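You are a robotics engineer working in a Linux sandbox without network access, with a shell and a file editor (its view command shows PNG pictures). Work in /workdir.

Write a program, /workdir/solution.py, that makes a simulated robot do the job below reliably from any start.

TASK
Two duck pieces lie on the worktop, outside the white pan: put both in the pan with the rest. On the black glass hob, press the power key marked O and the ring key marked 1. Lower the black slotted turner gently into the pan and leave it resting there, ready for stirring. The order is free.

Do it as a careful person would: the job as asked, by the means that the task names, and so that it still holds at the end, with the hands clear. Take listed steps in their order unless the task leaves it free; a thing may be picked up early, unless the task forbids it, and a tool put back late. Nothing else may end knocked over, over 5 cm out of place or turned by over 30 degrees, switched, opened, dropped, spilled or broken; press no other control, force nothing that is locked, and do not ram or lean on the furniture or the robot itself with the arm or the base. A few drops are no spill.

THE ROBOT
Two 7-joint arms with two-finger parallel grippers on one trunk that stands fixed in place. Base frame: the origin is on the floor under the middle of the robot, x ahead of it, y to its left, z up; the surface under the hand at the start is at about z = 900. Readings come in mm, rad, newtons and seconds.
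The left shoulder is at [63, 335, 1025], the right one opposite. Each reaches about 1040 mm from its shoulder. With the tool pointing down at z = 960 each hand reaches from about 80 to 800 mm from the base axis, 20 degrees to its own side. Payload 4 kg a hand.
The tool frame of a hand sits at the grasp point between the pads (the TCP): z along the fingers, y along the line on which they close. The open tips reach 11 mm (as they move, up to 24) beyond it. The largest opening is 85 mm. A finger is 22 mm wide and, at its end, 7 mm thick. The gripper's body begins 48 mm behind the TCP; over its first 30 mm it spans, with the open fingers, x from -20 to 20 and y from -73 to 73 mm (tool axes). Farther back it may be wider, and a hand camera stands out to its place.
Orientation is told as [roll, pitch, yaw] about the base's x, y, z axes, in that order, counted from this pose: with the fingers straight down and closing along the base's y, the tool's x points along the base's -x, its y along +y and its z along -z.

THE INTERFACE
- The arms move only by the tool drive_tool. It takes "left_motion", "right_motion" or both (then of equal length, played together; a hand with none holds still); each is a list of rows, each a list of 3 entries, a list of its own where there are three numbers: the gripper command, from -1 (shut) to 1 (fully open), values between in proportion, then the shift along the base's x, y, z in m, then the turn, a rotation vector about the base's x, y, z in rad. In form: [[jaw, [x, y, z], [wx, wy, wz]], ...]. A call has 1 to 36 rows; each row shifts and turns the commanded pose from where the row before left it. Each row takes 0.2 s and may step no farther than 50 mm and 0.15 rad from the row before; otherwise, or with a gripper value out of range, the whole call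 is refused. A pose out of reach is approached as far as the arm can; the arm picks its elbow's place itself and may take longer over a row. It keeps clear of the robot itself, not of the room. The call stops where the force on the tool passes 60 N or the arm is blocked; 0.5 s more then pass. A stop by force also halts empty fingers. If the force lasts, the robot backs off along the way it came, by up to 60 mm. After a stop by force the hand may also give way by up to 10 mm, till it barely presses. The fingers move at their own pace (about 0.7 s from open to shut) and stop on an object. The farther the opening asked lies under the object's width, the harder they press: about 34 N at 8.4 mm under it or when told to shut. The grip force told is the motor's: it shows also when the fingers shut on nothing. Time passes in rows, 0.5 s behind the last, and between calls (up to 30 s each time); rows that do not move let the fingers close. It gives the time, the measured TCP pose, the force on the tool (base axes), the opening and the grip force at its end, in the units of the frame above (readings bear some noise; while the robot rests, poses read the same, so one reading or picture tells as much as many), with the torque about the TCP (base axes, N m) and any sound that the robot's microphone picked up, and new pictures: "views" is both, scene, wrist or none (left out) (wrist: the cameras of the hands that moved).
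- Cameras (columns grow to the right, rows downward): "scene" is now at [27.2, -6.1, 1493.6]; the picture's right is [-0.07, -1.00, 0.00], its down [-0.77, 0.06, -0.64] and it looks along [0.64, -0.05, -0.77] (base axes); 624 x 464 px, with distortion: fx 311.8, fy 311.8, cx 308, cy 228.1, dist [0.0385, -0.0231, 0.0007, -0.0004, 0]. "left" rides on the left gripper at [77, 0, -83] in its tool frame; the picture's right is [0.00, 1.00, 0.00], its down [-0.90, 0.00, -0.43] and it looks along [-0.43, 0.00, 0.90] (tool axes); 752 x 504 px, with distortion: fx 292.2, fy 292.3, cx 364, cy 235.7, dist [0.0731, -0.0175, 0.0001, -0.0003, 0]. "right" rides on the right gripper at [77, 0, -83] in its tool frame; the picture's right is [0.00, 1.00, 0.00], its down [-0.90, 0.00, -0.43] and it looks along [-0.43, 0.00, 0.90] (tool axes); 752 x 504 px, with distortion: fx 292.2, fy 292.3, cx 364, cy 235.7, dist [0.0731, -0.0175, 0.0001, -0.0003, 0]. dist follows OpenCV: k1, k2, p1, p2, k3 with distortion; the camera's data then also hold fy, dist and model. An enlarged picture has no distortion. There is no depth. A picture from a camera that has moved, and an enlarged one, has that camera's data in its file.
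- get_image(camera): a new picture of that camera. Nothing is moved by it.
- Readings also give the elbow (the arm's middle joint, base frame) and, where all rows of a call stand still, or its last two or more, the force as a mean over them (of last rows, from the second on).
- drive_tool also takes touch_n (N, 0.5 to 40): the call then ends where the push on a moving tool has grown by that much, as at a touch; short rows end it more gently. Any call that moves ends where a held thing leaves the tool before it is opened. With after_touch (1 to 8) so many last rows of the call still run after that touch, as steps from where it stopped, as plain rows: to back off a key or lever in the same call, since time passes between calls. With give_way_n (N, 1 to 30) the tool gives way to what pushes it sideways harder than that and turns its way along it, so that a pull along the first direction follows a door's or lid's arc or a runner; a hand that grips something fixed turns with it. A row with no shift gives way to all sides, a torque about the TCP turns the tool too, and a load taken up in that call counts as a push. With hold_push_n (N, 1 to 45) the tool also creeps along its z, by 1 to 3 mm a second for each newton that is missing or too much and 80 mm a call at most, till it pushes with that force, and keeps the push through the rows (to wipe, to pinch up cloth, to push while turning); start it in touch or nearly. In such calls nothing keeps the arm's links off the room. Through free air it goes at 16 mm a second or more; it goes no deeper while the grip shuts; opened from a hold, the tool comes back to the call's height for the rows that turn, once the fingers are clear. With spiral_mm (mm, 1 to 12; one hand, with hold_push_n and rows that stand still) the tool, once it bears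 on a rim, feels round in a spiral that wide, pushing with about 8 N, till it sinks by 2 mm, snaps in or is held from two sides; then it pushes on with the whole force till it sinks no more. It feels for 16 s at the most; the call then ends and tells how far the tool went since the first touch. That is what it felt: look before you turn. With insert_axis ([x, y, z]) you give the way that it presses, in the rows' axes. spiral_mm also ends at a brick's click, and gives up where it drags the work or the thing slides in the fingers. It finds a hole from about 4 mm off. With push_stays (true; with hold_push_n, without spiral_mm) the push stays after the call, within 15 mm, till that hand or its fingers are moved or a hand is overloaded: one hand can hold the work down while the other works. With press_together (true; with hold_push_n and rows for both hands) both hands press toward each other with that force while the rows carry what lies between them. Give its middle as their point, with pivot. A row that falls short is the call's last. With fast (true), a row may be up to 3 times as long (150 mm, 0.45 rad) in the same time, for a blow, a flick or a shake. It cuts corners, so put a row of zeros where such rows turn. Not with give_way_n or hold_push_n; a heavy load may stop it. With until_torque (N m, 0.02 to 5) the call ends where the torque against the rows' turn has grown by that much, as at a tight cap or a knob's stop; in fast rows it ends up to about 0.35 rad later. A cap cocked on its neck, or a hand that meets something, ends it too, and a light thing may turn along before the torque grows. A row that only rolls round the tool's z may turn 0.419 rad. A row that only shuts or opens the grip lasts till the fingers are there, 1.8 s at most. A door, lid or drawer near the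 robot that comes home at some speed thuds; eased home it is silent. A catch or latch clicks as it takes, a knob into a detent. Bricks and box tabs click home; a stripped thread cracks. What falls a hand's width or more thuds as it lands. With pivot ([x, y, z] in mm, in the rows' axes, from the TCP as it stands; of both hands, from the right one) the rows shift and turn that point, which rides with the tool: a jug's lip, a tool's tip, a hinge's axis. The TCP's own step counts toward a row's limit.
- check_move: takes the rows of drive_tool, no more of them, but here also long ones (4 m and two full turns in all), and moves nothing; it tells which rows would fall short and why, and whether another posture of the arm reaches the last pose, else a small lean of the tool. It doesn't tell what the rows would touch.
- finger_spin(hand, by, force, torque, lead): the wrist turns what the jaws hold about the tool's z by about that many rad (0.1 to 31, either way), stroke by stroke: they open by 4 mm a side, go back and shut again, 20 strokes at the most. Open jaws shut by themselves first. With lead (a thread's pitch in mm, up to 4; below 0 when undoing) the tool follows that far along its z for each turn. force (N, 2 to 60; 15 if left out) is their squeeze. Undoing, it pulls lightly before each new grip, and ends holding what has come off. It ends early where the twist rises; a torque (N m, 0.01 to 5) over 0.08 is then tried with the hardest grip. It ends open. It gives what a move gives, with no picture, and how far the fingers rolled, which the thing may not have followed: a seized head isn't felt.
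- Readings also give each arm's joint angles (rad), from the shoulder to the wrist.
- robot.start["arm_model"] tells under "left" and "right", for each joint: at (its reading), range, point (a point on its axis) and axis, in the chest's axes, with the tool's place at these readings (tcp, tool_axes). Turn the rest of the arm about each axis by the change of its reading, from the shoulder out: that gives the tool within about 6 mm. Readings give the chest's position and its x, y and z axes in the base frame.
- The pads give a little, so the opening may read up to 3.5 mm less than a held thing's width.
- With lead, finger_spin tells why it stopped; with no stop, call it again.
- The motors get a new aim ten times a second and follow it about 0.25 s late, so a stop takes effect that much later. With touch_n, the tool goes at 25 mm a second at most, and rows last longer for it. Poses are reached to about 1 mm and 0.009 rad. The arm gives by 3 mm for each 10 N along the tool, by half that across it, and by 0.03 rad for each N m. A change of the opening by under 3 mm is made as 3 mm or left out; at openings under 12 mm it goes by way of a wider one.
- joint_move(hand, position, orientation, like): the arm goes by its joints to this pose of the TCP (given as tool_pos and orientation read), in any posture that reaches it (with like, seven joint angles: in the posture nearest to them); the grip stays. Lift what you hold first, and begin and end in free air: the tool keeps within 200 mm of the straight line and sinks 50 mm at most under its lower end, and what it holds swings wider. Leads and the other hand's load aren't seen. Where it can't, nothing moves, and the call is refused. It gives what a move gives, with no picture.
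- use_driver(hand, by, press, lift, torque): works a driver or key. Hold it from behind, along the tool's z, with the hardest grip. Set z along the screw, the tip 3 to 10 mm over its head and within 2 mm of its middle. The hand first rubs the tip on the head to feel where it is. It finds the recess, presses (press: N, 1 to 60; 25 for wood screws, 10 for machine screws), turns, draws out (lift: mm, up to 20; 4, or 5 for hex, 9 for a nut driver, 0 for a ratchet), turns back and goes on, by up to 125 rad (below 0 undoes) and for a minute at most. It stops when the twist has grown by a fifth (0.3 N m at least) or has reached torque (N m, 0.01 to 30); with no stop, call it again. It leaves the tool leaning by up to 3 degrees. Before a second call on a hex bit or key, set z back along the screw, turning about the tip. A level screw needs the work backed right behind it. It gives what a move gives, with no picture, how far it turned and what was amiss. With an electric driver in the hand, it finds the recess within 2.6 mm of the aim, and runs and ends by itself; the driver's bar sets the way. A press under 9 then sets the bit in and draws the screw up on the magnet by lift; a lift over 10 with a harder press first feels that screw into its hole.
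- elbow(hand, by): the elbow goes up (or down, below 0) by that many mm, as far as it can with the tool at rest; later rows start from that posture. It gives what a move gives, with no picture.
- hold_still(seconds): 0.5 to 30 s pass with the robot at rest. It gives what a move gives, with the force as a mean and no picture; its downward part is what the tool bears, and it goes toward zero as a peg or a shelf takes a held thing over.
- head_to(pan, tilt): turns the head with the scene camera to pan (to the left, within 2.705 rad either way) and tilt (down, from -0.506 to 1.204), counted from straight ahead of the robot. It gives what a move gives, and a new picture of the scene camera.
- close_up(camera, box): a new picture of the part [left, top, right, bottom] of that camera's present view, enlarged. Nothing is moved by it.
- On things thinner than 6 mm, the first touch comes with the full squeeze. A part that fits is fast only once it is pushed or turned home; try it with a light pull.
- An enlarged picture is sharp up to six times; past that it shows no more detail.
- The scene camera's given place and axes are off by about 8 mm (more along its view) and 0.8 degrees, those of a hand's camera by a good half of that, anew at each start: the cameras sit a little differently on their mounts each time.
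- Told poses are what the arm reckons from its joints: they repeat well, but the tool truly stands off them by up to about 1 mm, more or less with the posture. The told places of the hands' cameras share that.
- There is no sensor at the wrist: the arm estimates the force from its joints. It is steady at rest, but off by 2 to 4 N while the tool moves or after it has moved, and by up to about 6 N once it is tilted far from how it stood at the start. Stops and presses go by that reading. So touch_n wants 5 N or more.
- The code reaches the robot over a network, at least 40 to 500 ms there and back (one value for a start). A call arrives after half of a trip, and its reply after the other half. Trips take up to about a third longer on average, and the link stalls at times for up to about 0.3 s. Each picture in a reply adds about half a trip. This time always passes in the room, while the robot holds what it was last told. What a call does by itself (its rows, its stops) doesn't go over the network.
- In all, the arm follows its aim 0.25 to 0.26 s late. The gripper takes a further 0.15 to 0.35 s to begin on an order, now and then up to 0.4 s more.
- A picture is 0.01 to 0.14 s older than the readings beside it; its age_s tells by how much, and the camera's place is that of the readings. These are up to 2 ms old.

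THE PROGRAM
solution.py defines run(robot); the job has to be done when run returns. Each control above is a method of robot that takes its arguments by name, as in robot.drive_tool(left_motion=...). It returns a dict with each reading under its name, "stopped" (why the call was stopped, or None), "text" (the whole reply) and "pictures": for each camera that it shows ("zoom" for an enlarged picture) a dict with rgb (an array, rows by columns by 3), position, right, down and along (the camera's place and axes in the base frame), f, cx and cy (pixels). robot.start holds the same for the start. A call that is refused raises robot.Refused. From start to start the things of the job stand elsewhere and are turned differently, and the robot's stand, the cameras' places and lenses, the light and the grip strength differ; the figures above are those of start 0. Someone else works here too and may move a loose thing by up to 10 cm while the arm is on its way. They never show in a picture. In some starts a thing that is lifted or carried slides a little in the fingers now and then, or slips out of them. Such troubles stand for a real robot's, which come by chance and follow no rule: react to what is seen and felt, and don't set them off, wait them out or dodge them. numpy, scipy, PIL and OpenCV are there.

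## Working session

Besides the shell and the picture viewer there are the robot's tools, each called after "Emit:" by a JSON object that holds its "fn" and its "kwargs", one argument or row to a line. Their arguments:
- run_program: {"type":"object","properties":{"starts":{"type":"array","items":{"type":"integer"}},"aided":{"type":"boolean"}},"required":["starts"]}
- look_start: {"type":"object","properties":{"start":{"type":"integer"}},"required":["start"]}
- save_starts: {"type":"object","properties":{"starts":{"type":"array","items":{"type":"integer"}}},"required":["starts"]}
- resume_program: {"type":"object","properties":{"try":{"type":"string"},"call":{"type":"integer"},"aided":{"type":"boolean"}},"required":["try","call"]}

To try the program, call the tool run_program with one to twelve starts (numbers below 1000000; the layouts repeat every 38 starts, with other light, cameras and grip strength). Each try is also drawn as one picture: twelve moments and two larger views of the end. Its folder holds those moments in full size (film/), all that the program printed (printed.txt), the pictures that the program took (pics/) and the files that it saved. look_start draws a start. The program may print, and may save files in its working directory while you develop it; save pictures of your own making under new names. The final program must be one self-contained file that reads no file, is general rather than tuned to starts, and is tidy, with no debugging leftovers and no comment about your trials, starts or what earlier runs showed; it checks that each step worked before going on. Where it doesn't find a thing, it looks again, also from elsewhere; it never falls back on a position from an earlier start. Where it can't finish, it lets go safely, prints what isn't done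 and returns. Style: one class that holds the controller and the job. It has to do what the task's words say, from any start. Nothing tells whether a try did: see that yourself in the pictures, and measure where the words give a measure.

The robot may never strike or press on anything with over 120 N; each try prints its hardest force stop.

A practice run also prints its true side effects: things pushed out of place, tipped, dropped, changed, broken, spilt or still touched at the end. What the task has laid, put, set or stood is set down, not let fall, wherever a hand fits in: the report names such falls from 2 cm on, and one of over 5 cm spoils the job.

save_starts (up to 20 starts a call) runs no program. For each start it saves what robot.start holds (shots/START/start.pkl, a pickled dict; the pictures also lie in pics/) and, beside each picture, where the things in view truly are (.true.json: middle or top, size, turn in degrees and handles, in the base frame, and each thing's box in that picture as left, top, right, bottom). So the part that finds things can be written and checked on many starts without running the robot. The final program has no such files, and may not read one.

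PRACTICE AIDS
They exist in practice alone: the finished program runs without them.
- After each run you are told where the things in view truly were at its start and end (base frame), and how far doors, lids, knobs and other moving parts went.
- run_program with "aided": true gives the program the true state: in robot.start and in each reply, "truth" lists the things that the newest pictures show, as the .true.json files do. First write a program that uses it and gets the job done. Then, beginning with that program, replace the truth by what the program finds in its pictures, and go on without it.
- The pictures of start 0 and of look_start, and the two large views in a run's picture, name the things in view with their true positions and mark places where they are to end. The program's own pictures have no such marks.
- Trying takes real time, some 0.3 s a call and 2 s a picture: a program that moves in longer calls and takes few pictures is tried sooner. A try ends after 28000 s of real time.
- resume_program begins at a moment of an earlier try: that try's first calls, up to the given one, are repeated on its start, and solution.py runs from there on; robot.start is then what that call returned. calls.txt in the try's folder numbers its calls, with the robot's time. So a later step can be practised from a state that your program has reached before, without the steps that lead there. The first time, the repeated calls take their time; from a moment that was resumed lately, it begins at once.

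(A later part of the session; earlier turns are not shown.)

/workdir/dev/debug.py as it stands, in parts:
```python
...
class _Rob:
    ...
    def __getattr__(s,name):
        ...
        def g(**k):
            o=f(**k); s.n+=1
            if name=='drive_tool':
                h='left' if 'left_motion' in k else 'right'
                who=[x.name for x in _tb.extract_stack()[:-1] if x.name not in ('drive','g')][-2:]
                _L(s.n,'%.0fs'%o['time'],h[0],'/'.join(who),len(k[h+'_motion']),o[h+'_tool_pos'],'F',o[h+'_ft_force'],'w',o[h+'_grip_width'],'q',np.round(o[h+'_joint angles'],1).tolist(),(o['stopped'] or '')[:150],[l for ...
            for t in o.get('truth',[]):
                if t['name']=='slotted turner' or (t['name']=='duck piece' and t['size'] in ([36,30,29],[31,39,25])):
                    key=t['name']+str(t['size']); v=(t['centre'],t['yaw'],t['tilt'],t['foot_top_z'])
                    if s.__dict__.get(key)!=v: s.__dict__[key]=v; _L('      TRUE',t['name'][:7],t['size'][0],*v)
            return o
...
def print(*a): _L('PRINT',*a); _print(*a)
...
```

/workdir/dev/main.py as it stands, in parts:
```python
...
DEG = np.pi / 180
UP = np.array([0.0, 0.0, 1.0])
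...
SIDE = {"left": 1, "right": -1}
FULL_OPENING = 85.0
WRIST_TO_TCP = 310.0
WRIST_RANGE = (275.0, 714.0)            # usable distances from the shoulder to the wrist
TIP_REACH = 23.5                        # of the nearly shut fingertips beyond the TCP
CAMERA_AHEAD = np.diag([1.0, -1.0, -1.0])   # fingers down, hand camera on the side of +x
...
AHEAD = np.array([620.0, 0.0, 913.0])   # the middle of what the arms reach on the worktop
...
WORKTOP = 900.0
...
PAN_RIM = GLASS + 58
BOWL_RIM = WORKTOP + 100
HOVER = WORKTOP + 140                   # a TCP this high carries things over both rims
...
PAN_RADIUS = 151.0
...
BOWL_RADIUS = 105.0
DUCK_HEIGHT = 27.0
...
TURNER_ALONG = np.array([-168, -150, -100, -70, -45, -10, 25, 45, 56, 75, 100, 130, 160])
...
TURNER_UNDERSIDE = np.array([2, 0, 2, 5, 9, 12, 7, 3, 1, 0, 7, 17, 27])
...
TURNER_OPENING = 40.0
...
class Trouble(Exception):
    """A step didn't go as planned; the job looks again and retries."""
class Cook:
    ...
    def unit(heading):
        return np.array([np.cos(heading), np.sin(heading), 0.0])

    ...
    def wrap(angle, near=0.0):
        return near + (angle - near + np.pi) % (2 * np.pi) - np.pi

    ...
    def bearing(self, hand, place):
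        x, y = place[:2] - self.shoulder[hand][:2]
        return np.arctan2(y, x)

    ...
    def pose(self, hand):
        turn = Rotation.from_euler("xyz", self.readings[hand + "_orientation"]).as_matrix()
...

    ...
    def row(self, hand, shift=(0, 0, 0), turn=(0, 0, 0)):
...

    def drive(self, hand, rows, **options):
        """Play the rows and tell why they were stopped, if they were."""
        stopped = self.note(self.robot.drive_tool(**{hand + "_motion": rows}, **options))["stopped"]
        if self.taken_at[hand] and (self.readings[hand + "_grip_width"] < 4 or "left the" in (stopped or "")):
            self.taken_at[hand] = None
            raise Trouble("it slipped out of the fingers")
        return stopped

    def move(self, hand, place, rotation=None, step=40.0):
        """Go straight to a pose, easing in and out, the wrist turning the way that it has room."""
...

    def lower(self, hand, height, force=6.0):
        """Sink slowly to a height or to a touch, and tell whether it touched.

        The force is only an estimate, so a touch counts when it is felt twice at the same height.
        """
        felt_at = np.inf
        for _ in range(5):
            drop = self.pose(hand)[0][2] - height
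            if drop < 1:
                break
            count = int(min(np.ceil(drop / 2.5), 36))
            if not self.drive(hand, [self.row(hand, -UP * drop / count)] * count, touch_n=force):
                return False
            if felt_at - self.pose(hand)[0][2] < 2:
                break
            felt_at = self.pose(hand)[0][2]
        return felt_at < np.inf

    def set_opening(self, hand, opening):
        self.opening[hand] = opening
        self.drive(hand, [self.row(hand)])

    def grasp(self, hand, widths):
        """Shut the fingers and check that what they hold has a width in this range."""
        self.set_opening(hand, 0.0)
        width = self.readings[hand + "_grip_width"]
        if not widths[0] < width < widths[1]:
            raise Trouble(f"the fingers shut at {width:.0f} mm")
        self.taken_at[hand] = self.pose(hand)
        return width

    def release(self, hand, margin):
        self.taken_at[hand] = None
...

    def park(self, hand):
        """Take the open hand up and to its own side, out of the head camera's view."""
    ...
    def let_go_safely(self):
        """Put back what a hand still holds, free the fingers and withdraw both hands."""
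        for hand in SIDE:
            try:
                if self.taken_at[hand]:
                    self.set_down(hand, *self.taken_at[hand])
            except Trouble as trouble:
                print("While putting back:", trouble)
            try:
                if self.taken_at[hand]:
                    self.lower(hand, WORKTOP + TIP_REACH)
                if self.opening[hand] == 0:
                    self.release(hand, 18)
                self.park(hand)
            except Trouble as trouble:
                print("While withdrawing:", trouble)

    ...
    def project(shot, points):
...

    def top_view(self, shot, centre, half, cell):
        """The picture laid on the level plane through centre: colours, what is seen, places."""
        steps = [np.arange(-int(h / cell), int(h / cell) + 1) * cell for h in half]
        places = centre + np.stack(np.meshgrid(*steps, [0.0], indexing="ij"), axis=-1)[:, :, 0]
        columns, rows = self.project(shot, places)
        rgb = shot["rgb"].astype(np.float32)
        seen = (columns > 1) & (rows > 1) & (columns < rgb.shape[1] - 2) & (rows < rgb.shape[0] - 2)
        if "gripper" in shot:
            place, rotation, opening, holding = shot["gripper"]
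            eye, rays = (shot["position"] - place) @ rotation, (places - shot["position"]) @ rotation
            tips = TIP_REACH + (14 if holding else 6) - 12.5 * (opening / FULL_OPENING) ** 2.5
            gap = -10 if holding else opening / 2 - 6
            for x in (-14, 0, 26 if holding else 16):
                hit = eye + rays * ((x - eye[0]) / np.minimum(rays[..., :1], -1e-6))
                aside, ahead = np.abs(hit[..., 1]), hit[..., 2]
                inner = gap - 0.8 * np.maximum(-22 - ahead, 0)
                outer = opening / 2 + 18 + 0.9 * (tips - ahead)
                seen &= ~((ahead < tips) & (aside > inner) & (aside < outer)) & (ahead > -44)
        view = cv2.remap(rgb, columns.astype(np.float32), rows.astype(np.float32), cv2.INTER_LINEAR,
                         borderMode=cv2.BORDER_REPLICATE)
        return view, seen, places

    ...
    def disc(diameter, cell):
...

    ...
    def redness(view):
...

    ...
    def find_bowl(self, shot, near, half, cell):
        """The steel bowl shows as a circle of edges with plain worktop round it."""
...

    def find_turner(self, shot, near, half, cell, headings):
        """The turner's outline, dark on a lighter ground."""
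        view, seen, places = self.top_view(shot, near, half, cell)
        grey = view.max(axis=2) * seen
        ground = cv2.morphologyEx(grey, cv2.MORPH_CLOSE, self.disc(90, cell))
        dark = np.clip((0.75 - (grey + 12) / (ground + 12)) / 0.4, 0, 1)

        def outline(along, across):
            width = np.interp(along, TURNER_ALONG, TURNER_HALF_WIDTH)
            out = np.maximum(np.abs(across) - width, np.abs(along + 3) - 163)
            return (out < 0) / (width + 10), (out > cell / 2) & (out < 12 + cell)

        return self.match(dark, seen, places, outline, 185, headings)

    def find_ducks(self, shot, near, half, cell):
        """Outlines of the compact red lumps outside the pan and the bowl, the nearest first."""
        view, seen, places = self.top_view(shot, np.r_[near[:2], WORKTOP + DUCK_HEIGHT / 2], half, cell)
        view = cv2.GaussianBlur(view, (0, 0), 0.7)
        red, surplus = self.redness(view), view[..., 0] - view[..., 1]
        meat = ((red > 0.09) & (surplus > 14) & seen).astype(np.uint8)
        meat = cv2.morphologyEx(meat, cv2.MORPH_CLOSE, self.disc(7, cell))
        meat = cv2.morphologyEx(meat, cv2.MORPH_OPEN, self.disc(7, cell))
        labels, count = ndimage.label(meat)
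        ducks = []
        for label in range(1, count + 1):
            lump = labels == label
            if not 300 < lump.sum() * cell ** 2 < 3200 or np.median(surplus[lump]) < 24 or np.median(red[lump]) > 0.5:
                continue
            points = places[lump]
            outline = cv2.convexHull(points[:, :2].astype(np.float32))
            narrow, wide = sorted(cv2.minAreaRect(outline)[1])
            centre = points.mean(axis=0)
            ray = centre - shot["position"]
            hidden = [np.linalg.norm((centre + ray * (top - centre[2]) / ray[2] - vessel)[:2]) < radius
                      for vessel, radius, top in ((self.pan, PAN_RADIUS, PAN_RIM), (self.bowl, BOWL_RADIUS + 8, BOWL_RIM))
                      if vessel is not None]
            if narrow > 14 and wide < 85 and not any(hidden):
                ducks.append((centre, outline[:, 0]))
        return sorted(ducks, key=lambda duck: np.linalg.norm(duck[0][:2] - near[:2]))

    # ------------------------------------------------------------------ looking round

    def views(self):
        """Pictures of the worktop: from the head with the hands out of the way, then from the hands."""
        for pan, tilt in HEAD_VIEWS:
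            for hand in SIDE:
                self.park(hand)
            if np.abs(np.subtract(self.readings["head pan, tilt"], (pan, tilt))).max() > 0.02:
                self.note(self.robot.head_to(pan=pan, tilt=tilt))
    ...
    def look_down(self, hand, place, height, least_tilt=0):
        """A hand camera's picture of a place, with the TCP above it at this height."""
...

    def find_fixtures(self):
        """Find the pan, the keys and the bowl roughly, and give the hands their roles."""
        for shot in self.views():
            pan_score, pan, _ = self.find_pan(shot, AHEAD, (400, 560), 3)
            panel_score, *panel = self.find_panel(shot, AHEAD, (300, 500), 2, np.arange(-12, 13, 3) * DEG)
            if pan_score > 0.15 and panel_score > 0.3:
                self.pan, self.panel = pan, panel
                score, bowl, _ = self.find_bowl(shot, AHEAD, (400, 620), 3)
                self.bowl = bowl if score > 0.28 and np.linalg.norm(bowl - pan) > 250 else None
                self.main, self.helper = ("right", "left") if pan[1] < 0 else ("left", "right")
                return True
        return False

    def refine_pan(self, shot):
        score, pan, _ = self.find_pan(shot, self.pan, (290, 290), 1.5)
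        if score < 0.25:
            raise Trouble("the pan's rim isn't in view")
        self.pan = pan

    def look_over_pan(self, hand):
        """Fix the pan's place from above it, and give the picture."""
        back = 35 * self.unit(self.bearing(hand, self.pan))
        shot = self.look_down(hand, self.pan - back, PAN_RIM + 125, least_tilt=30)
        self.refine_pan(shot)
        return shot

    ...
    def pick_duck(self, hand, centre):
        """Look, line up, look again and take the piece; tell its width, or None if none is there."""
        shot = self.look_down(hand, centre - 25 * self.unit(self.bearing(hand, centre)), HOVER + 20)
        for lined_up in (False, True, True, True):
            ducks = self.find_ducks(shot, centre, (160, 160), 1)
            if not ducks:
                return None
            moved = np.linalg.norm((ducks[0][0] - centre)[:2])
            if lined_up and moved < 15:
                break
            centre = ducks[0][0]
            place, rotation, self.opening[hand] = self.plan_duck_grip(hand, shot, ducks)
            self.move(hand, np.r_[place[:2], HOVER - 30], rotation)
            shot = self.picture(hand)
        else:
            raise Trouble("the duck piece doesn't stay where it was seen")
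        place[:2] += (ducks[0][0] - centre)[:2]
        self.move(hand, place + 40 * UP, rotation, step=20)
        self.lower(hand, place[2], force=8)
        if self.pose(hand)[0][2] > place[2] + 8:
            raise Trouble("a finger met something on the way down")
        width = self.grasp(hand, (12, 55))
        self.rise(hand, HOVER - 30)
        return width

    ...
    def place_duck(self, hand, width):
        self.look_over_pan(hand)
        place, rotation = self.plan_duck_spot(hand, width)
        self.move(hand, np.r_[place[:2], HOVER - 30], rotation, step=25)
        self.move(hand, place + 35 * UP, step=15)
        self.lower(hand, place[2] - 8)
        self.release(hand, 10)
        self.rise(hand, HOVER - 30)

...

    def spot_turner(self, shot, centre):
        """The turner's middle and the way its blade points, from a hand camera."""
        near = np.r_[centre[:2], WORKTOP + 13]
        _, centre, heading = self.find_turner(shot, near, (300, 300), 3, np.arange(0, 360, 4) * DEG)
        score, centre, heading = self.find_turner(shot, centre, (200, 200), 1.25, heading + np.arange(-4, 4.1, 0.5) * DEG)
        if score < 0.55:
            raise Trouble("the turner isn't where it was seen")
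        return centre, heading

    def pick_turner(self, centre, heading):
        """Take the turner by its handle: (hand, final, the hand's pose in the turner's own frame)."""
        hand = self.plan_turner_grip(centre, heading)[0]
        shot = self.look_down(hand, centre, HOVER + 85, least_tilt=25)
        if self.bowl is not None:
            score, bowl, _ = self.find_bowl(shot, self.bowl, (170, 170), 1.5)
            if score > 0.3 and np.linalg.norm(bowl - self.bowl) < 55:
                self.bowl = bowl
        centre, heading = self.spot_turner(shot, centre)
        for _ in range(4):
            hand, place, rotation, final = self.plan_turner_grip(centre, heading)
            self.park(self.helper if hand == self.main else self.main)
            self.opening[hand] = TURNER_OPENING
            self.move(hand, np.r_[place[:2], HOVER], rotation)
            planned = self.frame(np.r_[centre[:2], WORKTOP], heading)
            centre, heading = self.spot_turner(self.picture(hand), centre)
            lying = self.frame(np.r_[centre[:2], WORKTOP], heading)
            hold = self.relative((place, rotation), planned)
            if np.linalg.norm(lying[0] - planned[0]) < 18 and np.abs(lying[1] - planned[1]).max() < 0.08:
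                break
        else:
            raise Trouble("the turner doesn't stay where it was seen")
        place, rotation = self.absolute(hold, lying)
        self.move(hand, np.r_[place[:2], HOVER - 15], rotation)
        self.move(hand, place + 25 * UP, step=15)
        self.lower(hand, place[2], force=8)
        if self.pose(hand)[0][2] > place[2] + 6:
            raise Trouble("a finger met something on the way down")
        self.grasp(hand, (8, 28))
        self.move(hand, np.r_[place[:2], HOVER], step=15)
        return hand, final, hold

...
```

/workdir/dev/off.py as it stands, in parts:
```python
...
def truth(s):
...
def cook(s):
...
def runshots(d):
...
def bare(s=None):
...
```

View /workdir/dev/v.png

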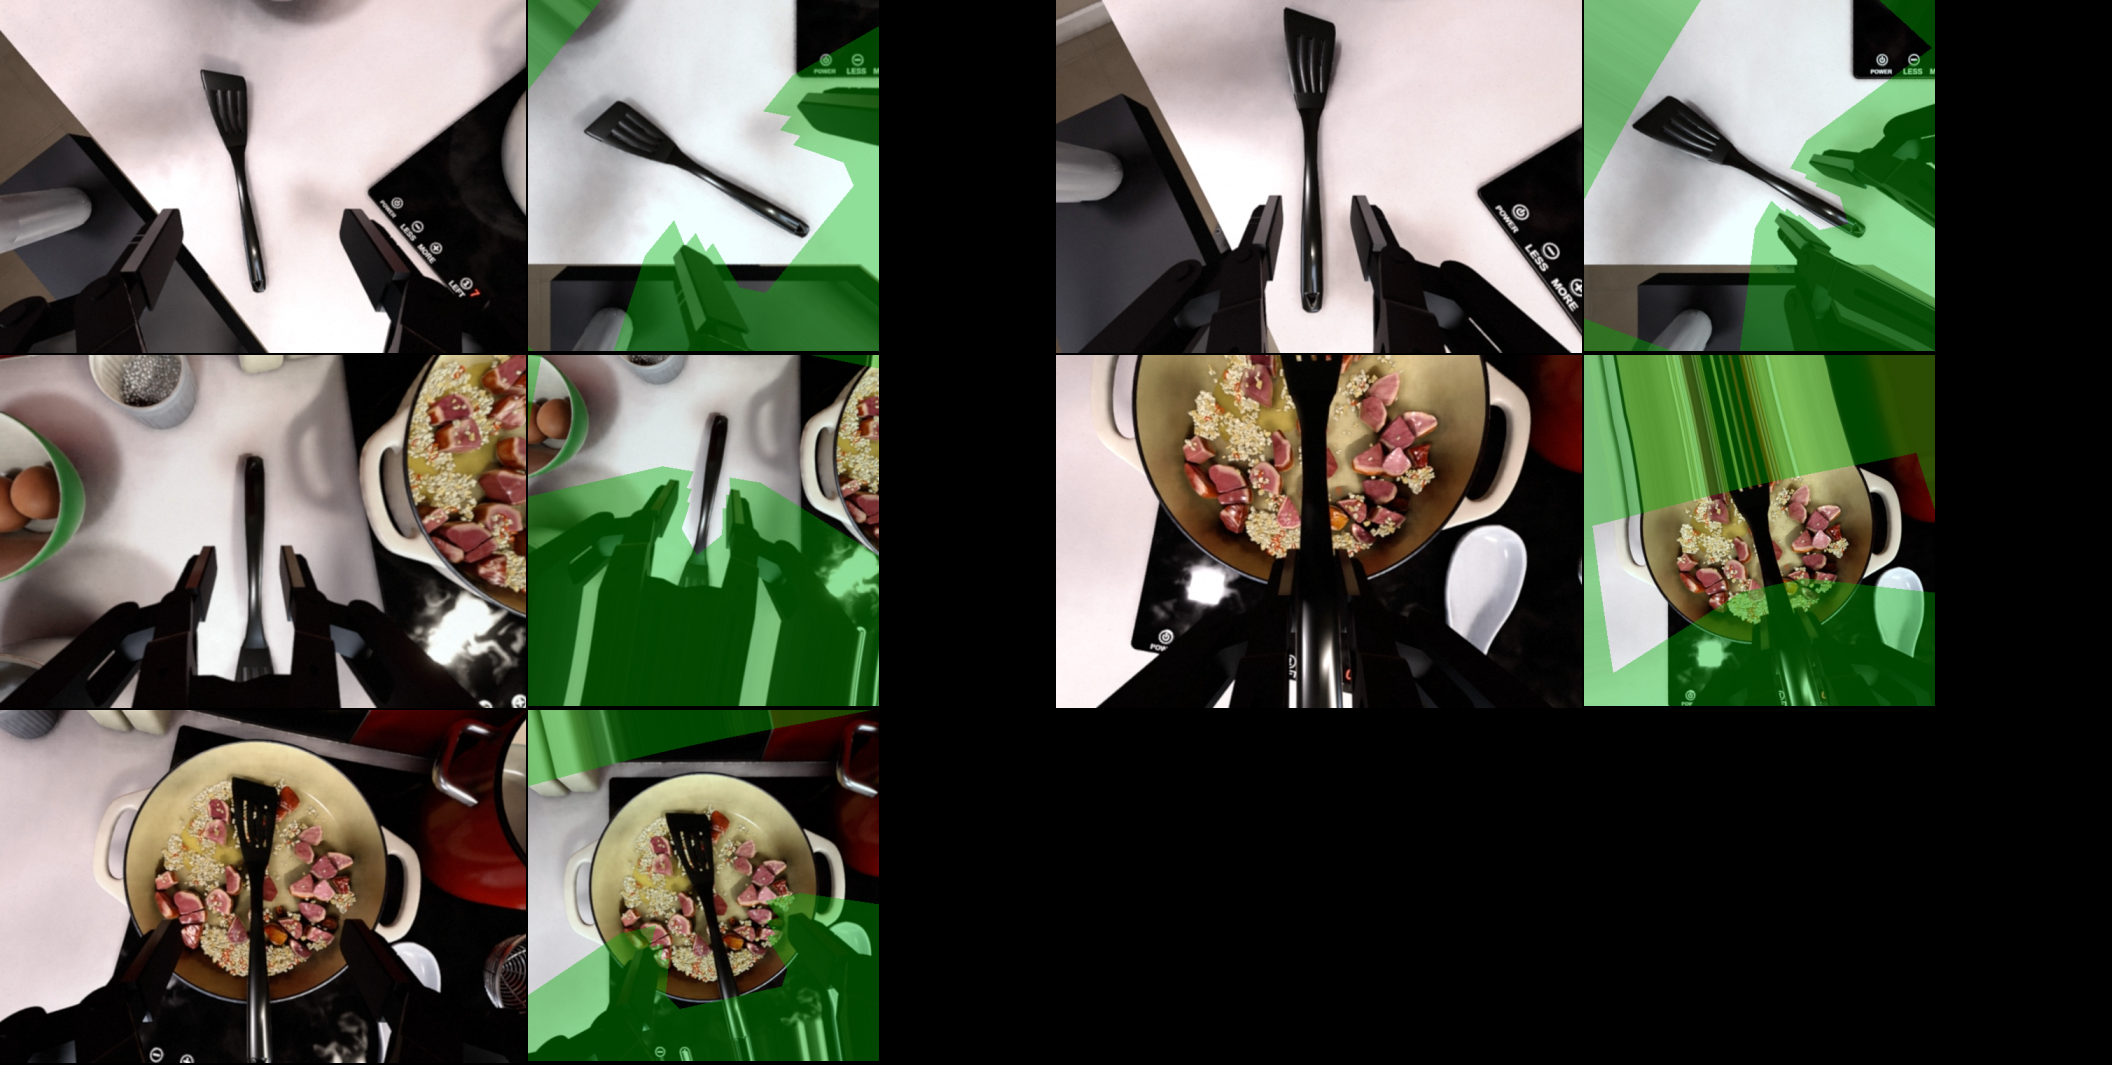

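```bash
cd /workdir && cat > dev/ed.py <<'E'
class Ed:
    def __init__(s,f='dev/main.py'): s.f=f; s.s=open(f).read()
    def rep(s,a,b,n=1):
        assert s.s.count(a)==n,(s.s.count(a),a); s.s=s.s.replace(a,b)
    def between(s,a,b,new):
        i=s.s.index(a); j=s.s.index(b,i); s.s=s.s[:i]+new+s.s[j:]
    def save(s): open(s.f,'w').write(s.s)
E
python3 - <<'E'
import sys; sys.path.insert(0,'dev')
from ed import Ed
e=Ed(); rep=e.rep; between=e.between
between('        if self.taken_at[hand] and (self.readings','            self.taken_at[hand] = None','''        empty = self.readings[hand + "_grip_width"] < 4 or self.readings[hand + "_gripper_force"] < 1
        if self.taken_at[hand] and (empty or "left the" in (stopped or "")):
''')
between('    def lower(self','    def set_opening','''    def lower(self, hand, height):
        """Sink slowly to a height or to a touch, and tell whether it touched.

        The force is only an estimate, so a touch counts when it is felt twice at the same height.
        """
        felt_at = np.inf
        for _ in range(8):
            drop = self.pose(hand)[0][2] - height
            count = int(np.ceil(drop / 1.6))
            if count < 1:
                break
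            touched = self.drive(hand, [self.row(hand, -UP * drop / count)] * min(count, 36), touch_n=5.5)
            if touched and felt_at - self.pose(hand)[0][2] < 2:
                return True
            if touched:
                felt_at = self.pose(hand)[0][2]
            elif count <= 36:
                break
        return False

''')
between('    def grasp(self','        width = self.readings[hand + "_grip_width"]','''    def grasp(self, hand, widths, soft=False):
        """Shut the fingers, on a soft thing only till they hold it lightly; check its width."""
        if soft:
            while self.readings[hand + "_gripper_force"] < LIGHT_GRIP and self.opening[hand] > widths[0]:
                self.set_opening(hand, self.opening[hand] - JAW_STEP)
        else:
            self.set_opening(hand, 0.0)
''')
rep('''        if not widths[0] < width < widths[1]:
''','''        if not widths[0] < width < widths[1] or self.readings[hand + "_gripper_force"] < LIGHT_GRIP:
''')
rep('''FULL_OPENING = 85.0
''','''FULL_OPENING = 85.0
JAW_STEP = 3.1                          # the least change of the opening that the gripper makes
LIGHT_GRIP = 4.0                        # N
''')
rep('''                if self.opening[hand] == 0:
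''','''                if self.readings[hand + "_gripper_force"] > 1:
''')
rep('''    def top_view(self, shot, centre, half, cell):
        """The picture laid on the level plane through centre: colours, what is seen, places."""
''','''    def top_view(self, shot, centre, half, cell, relief=None):
        """The picture laid on the level of centre, or on heights relief(places): colours, what is seen, places."""
''')
rep('''        columns, rows = self.project(shot, places)
        rgb =''','''        if relief:
            places[..., 2] = relief(places)
        columns, rows = self.project(shot, places)
        rgb =''')
rep('''    def find_turner(self, shot, near, half, cell, headings):
        """The turner's outline, dark on a lighter ground."""
        view, seen, places = self.top_view(shot, near, half, cell)
''','''    def find_turner(self, shot, near, half, cell, headings, relief=None):
        """The turner's outline, dark on a lighter ground."""
        view, seen, places = self.top_view(shot, near, half, cell, relief)
''')
between('    def find_ducks(','    # ------------------------------------------------------------------ looking round','''    def find_ducks(self, shot, near, half, cell):
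        """Middles and outlines of the meat-red lumps outside the pan and the bowl, the nearest first."""
        view, seen, places = self.top_view(shot, np.r_[near[:2], WORKTOP + DUCK_HEIGHT / 2], half, cell)
        view = cv2.GaussianBlur(view, (0, 0), 0.7)
        red, surplus = self.redness(view), view[..., 0] - view[..., 1]
        flesh = (surplus > 20) & (red < 0.5) & (view[..., 1] - view[..., 2] < 0.4 * surplus)
        meat = ((red > 0.09) & (surplus > 14) & seen).astype(np.uint8)
        meat = cv2.morphologyEx(meat, cv2.MORPH_CLOSE, self.disc(7, cell))
        meat = cv2.morphologyEx(meat, cv2.MORPH_OPEN, self.disc(7, cell))
        labels, count = ndimage.label(meat)
        ducks = []
        for label in range(1, count + 1):
            lump = labels == label
            if not 300 < lump.sum() * cell ** 2 < 3200 or flesh[lump].mean() < 0.3:
                continue
            points = places[lump]
            outline = cv2.convexHull(points[:, :2].astype(np.float32))
            narrow, wide = sorted(cv2.minAreaRect(outline)[1])
            centre = points.mean(axis=0)
            ray = centre - shot["position"]
            hidden = [np.linalg.norm((centre + ray * (top - centre[2]) / ray[2] - vessel)[:2]) < radius
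                      for vessel, radius, top in ((self.pan, PAN_RADIUS, PAN_RIM), (self.bowl, BOWL_RADIUS + 8, BOWL_RIM))
                      if vessel is not None]
            if narrow > 14 and wide < 85 and centre[0] < self.pan[0] - 40 and not any(hidden):
                ducks.append((centre, outline[:, 0]))
        return sorted(ducks, key=lambda duck: np.linalg.norm(duck[0][:2] - near[:2]))

''')
rep('''        self.lower(hand, place[2], force=8)
        if self.pose(hand)[0][2] > place[2] + 8:
            raise Trouble("a finger met something on the way down")
        width = self.grasp(hand, (12, 55))''','''        if self.lower(hand, place[2]) and self.pose(hand)[0][2] > place[2] + 8:
            raise Trouble("a finger met something on the way down")
        width = self.grasp(hand, (13, 55), soft=True)''')
rep('''        self.lower(hand, place[2] - 8)
        self.release(hand, 10)''','''        self.lower(hand, place[2])
        self.release(hand, 10)''')
rep('''        self.lower(hand, place[2], force=8)
        if self.pose(hand)[0][2] > place[2] + 6:''','''        if self.lower(hand, place[2]) and self.pose(hand)[0][2] > place[2] + 6:''')
between('    def spot_turner(','    def pick_turner(','''    def spot_turner(self, shot, centre):
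        """The turner's middle and the way its blade points, from a hand camera."""
        near = np.r_[centre[:2], WORKTOP + 13]
        score, centre, heading = self.find_turner(shot, near, (300, 300), 3, np.arange(0, 360, 4) * DEG)

        def relief(places):
            return WORKTOP + 4 + np.interp((places - centre) @ self.unit(heading), TURNER_ALONG, TURNER_UNDERSIDE)

        for cell, spread in ((2, 4 * DEG), (1.25, 2 * DEG)):
            headings = heading + np.linspace(-spread, spread, 9)
            score, centre, heading = self.find_turner(shot, centre, (200, 200), cell, headings, relief)
        if score < 0.5:
            raise Trouble("the turner isn't where it was seen")
        return centre, heading

''')
between('''        if self.bowl is not None:
            score, bowl, _ = self.find_bowl(shot, self.bowl''','        centre, heading = self.spot_turner(shot, centre)','')
rep('''            self.opening[hand] = TURNER_OPENING
            self.move(hand, np.r_[place[:2], HOVER], rotation)
''','''            self.move(hand, np.r_[place[:2], HOVER], rotation)
''')
rep('''        self.move(hand, np.r_[place[:2], HOVER - 15], rotation)
''','''        self.opening[hand] = TURNER_OPENING
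        self.move(hand, np.r_[place[:2], HOVER - 15], rotation)
''')
rep('''                self.main, self.helper = ("right", "left") if pan[1] < 0 else ("left", "right")
                return True
        return False
''','''                self.main, self.helper = ("right", "left") if pan[1] < 0 else ("left", "right")
                self.refine_bowl()
                return True
        return False

    def refine_bowl(self):
        """The gripper may have to work right beside the bowl, so fix its place from close by."""
        if self.bowl is not None:
            hand = "left" if self.bowl[1] > 0 else "right"
            back = 45 * self.unit(self.bearing(hand, self.bowl))
            shot = self.look_down(hand, self.bowl - back, BOWL_RIM + 130, least_tilt=25)
            score, bowl, _ = self.find_bowl(shot, self.bowl, (190, 190), 1.5)
            if score > 0.3 and np.linalg.norm(bowl - self.bowl) < 80:
                self.bowl = bowl
            self.park(hand)
''')
e.save()
d=Ed('dev/debug.py')
d.rep("'w',o[h+'_grip_width'],","'w',o[h+'_grip_width'],'g',o[h+'_gripper_force'],")
d.save()
E
cat > dev/t4.py <<'E'
from off import *
for d in ['007_start0','007_start2','007_start10','005_start2']:
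  S=runshots('runs/'+d)
  for s in S:
    if 'pick_turner' not in s['caller']: continue
    c=bare(s)
    if 'gripper' in s and len(s['gripper'])<4: continue
    T=[t for t in s['truth'] if t['name']=='slotted turner']
    if not T: continue
    t=T[0]
    try:
        ctr,h=c.spot_turner(s,np.array(t['centre'])+[15,-10,0])
        e=ctr-t['centre']; u=c.unit(h)
        print(d,s['id'],s['camera'],'along %.1f across %.1f yaw %.1f'%(e@u,np.cross(u,e)[2],c.wrap(h-t['yaw']*DEG)/DEG))
    except Trouble as x: print(d,s['id'],x)
E
python3 dev/t4.py
cat > dev/t5.py <<'E'
from off import *
bad=0
for s in range(38):
    c=cook(s); T=truth(s); c.pan=T['pan']+[0,0,29]; c.bowl=T['bowl']
    D=c.find_ducks(shot(c,'scene'),AHEAD-(70,0,0),(380,520),2)
    ok=[min(np.linalg.norm((ctr-d)[:2]) for d in T['ducks'])<45 for ctr,_ in D]
    if ok!=[True,True]: print(s,ok,[d[0][:2] for d in D],T['ducks'])
for d in sorted(glob.glob('runs/00[57]*')):
  for s in runshots(d):
    c=bare(s)
    if c.pan is None: continue
    if s['camera']=='scene': D=c.find_ducks(s,AHEAD-(70,0,0),(380,520),2)
    elif 'duck' in s['caller'] and 'pan/look' not in s['caller']: D=c.find_ducks(s,s['gripper'][0],(160,160),1)
    else: continue
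    T=[np.array(t['centre']) for t in s['truth'] if t['name']=='duck piece' and t['foot_top_z'][0]<903]
    ok=[bool(T) and min(np.linalg.norm((ctr-d)[:2]) for d in T)<45 for ctr,_ in D]
    if sum(ok)!=len(T) or not all(ok): print(d,s['id'],s['caller'],ok,len(T),[x[0][:2] for x in D])
E
python3 dev/t5.py
```

```text
007_start0 20 left along -6.3 across -5.0 yaw 1.0
007_start0 21 left along -5.5 across -4.9 yaw 1.0
007_start0 23 right along -5.5 across -2.9 yaw 0.0
007_start0 24 right along 1.4 across -3.5 yaw 0.0
007_start0 25 right along 1.4 across -3.5 yaw 0.0
007_start0 26 right along 3.7 across -3.4 yaw 0.0
007_start0 27 right along 1.4 across -3.5 yaw 0.0
007_start0 29 right along -6.6 across -2.6 yaw 0.0
007_start0 30 right along 3.7 across -3.4 yaw 0.0
007_start2 23 right along -4.2 across 1.4 yaw -1.0
007_start2 24 right along -8.2 across 2.3 yaw -1.0
007_start10 29 left along -9.7 across -7.1 yaw 0.5
007_start10 30 left along -4.6 across -6.9 yaw 0.0
007_start10 32 right along 2.1 across 1.4 yaw -0.5
007_start10 33 right along 4.9 across 1.9 yaw 0.0
005_start2 27 right along -4.2 across 1.4 yaw -1.0
005_start2 28 right along -8.2 across 1.2 yaw 0.0
20 [np.True_, np.True_, np.False_] [array([345.3968254,  32.9047619]), array([ 333.61661342, -299.73162939]), array([ 718.11111111, -499.31481481])] [array([348.,  46., 914.]), array([ 338., -288.,  912.])]
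37 [np.True_, np.True_, np.False_, np.False_] [array([417.29968454,  59.48264984]), array([449.69627507, 272.38968481]), array([ 742.31372549, -435.21568627]), array([ 737.89705882, -499.91544118])] [array([450., 276., 914.]), array([420.,  61., 912.])]
runs/005_start2 1 put_ducks_in_pan/survey [np.True_, np.True_, np.False_] 2 [array([369.6812749 , -58.89243028]), array([310.77729258,  57.49344978]), array([ 802.23297491, -490.63799283])]
runs/005_start2 26 put_turner_in_pan/survey [False, False, False] 0 [array([ 573.56, -153.5 ]), array([ 572.45378151, -208.48739496]), array([ 573.52238806, -264.6119403 ])]
runs/007_start0 19 locate_turner/views [False, False, False] 0 [array([ 594.82258065, -239.80645161]), array([ 593.51260504, -297.14285714]), array([ 594.25714286, -355.42857143])]
runs/007_start0 22 locate_turner/views [False, False, False] 0 [array([ 594.75409836, -239.8852459 ]), array([ 593.39344262, -297.27868852]), array([ 593.46853147, -355.42657343])]
runs/007_start0 28 locate_turner/views [False, False, False] 0 [array([ 594.79338843, -240.1322314 ]), array([ 593.4214876 , -297.02479339]), array([ 593.88321168, -355.53284672])]
runs/007_start10 3 pick_duck/look_down [np.True_] 2 [array([472.62826087, 306.26277174])]
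runs/007_start10 4 put_ducks_in_pan/pick_duck [np.True_] 2 [array([473.34592391, 305.69755435])]
runs/007_start10 28 locate_turner/views [False, False, False] 0 [array([ 558.304, -149.264]), array([ 556.69354839, -200.90322581]), array([ 557.32824427, -253.69465649])]
runs/007_start10 31 locate_turner/views [False, False, False] 0 [array([ 558.32258065, -148.59677419]), array([ 556.28346457, -200.81889764]), array([ 557.57575758, -253.54545455])]
runs/007_start2 22 locate_turner/views [False, False, False] 0 [array([ 574.26415094, -153.35849057]), array([ 572.1754386 , -208.92982456]), array([ 574.07518797, -264.9924812 ])]
```

```bash
cd /workdir && cat > dev/t6.py <<'E'
from off import *
def feats(c,shot,near,half,cell):
    view, seen, places = c.top_view(shot, np.r_[near[:2], WORKTOP + DUCK_HEIGHT / 2], half, cell)
    sm=cv2.GaussianBlur(view, (0, 0), 0.7)
    red = c.redness(sm); su=sm[...,0]-sm[...,1]
    for ctr,ol in c.find_ducks(shot,near,half,cell):
        m=np.zeros(seen.shape,np.uint8)
        pts=((ol-places[0,0,:2])/cell)[:,::-1].round().astype(np.int32)
        cv2.fillConvexPoly(m,pts,1); m=m>0
        h=(sm[...,1]-sm[...,2])<0.4*su
        yield ctr,[m.sum()*cell**2,np.median(su[m]),np.percentile(su[m],80),np.median(red[m]),np.median(sm[...,0][m]),np.median(sm[...,1][m]),(h&(su>20))[m].mean(),(h&(su>30))[m].mean()]
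G=[]
def add(tag,o,T):
    for ctr,f in o:
        if T and min(np.linalg.norm((ctr-d)[:2]) for d in T)<45: G.append(f)
        else: print(tag,ctr[:2].round(),np.round(f,2))
np.set_printoptions(suppress=True,linewidth=200)
for s in range(38):
    c=cook(s); T=truth(s); c.pan=T['pan']+[0,0,29]; c.bowl=T['bowl']
    add(s,feats(c,shot(c,'scene'),AHEAD-(70,0,0),(380,520),2),T['ducks'])
for d in sorted(glob.glob('runs/00[57]*')):
  for s in runshots(d):
    c=bare(s)
    if c.pan is None: continue
    T=[np.array(t['centre']) for t in s['truth'] if t['name']=='duck piece' and t['foot_top_z'][0]<903]
    if s['camera']=='scene' and 'turner' not in s['caller']: add(d,feats(c,s,AHEAD-(70,0,0),(380,520),2),T)
    elif 'duck' in s['caller'] and 'pan/look' not in s['caller']: add(d,feats(c,s,s['gripper'][0],(160,160),1),T)
print(np.percentile(G,[0,5,50,95,100],axis=0).round(2))
E
python3 dev/t6.py
```

```text
20 [ 718. -499.] [1176.     18.39   21.84    0.24   36.4    17.91    0.36    0.  ]
37 [ 742. -435.] [436.    20.12  23.95   0.17  58.74  38.12   0.51   0.  ]
37 [ 738. -500.] [2600.     18.92   25.16    0.24   39.84   19.71    0.44    0.06]
runs/005_start2 [ 802. -491.] [3456.     15.56   21.79    0.19   36.75   19.1     0.24    0.01]
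[[ 722.     37.05   45.76    0.12   89.51   37.67    0.4     0.32]
 [ 767.25   43.32   53.29    0.15  105.85   53.65    0.52    0.44]
 [1014.5    54.28   63.15    0.2   143.07   88.89    0.89    0.84]
 [1403.     63.98   74.11    0.31  195.29  133.17    1.      0.96]
 [1504.     73.9    78.37    0.35  208.14  151.16    1.      0.98]]
```

```bash
cd /workdir && python3 - <<'E'
import sys; sys.path.insert(0,'dev')
from ed import Ed
e=Ed(); rep=e.rep
rep('or flesh[lump].mean() < 0.3:','or np.median(surplus[lump]) < 28 or flesh[lump].mean() < 0.25:')
rep('TURNER_OPENING = 40.0','TURNER_OPENING = 48.0')
e.save()
E
python3 dev/t5.py | grep -v turner; cat dev/main.py dev/debug.py > solution.py
```

```text
runs/007_start10 3 pick_duck/look_down [np.True_] 2 [array([472.62826087, 306.26277174])]
runs/007_start10 4 put_ducks_in_pan/pick_duck [np.True_] 2 [array([473.34592391, 305.69755435])]
```

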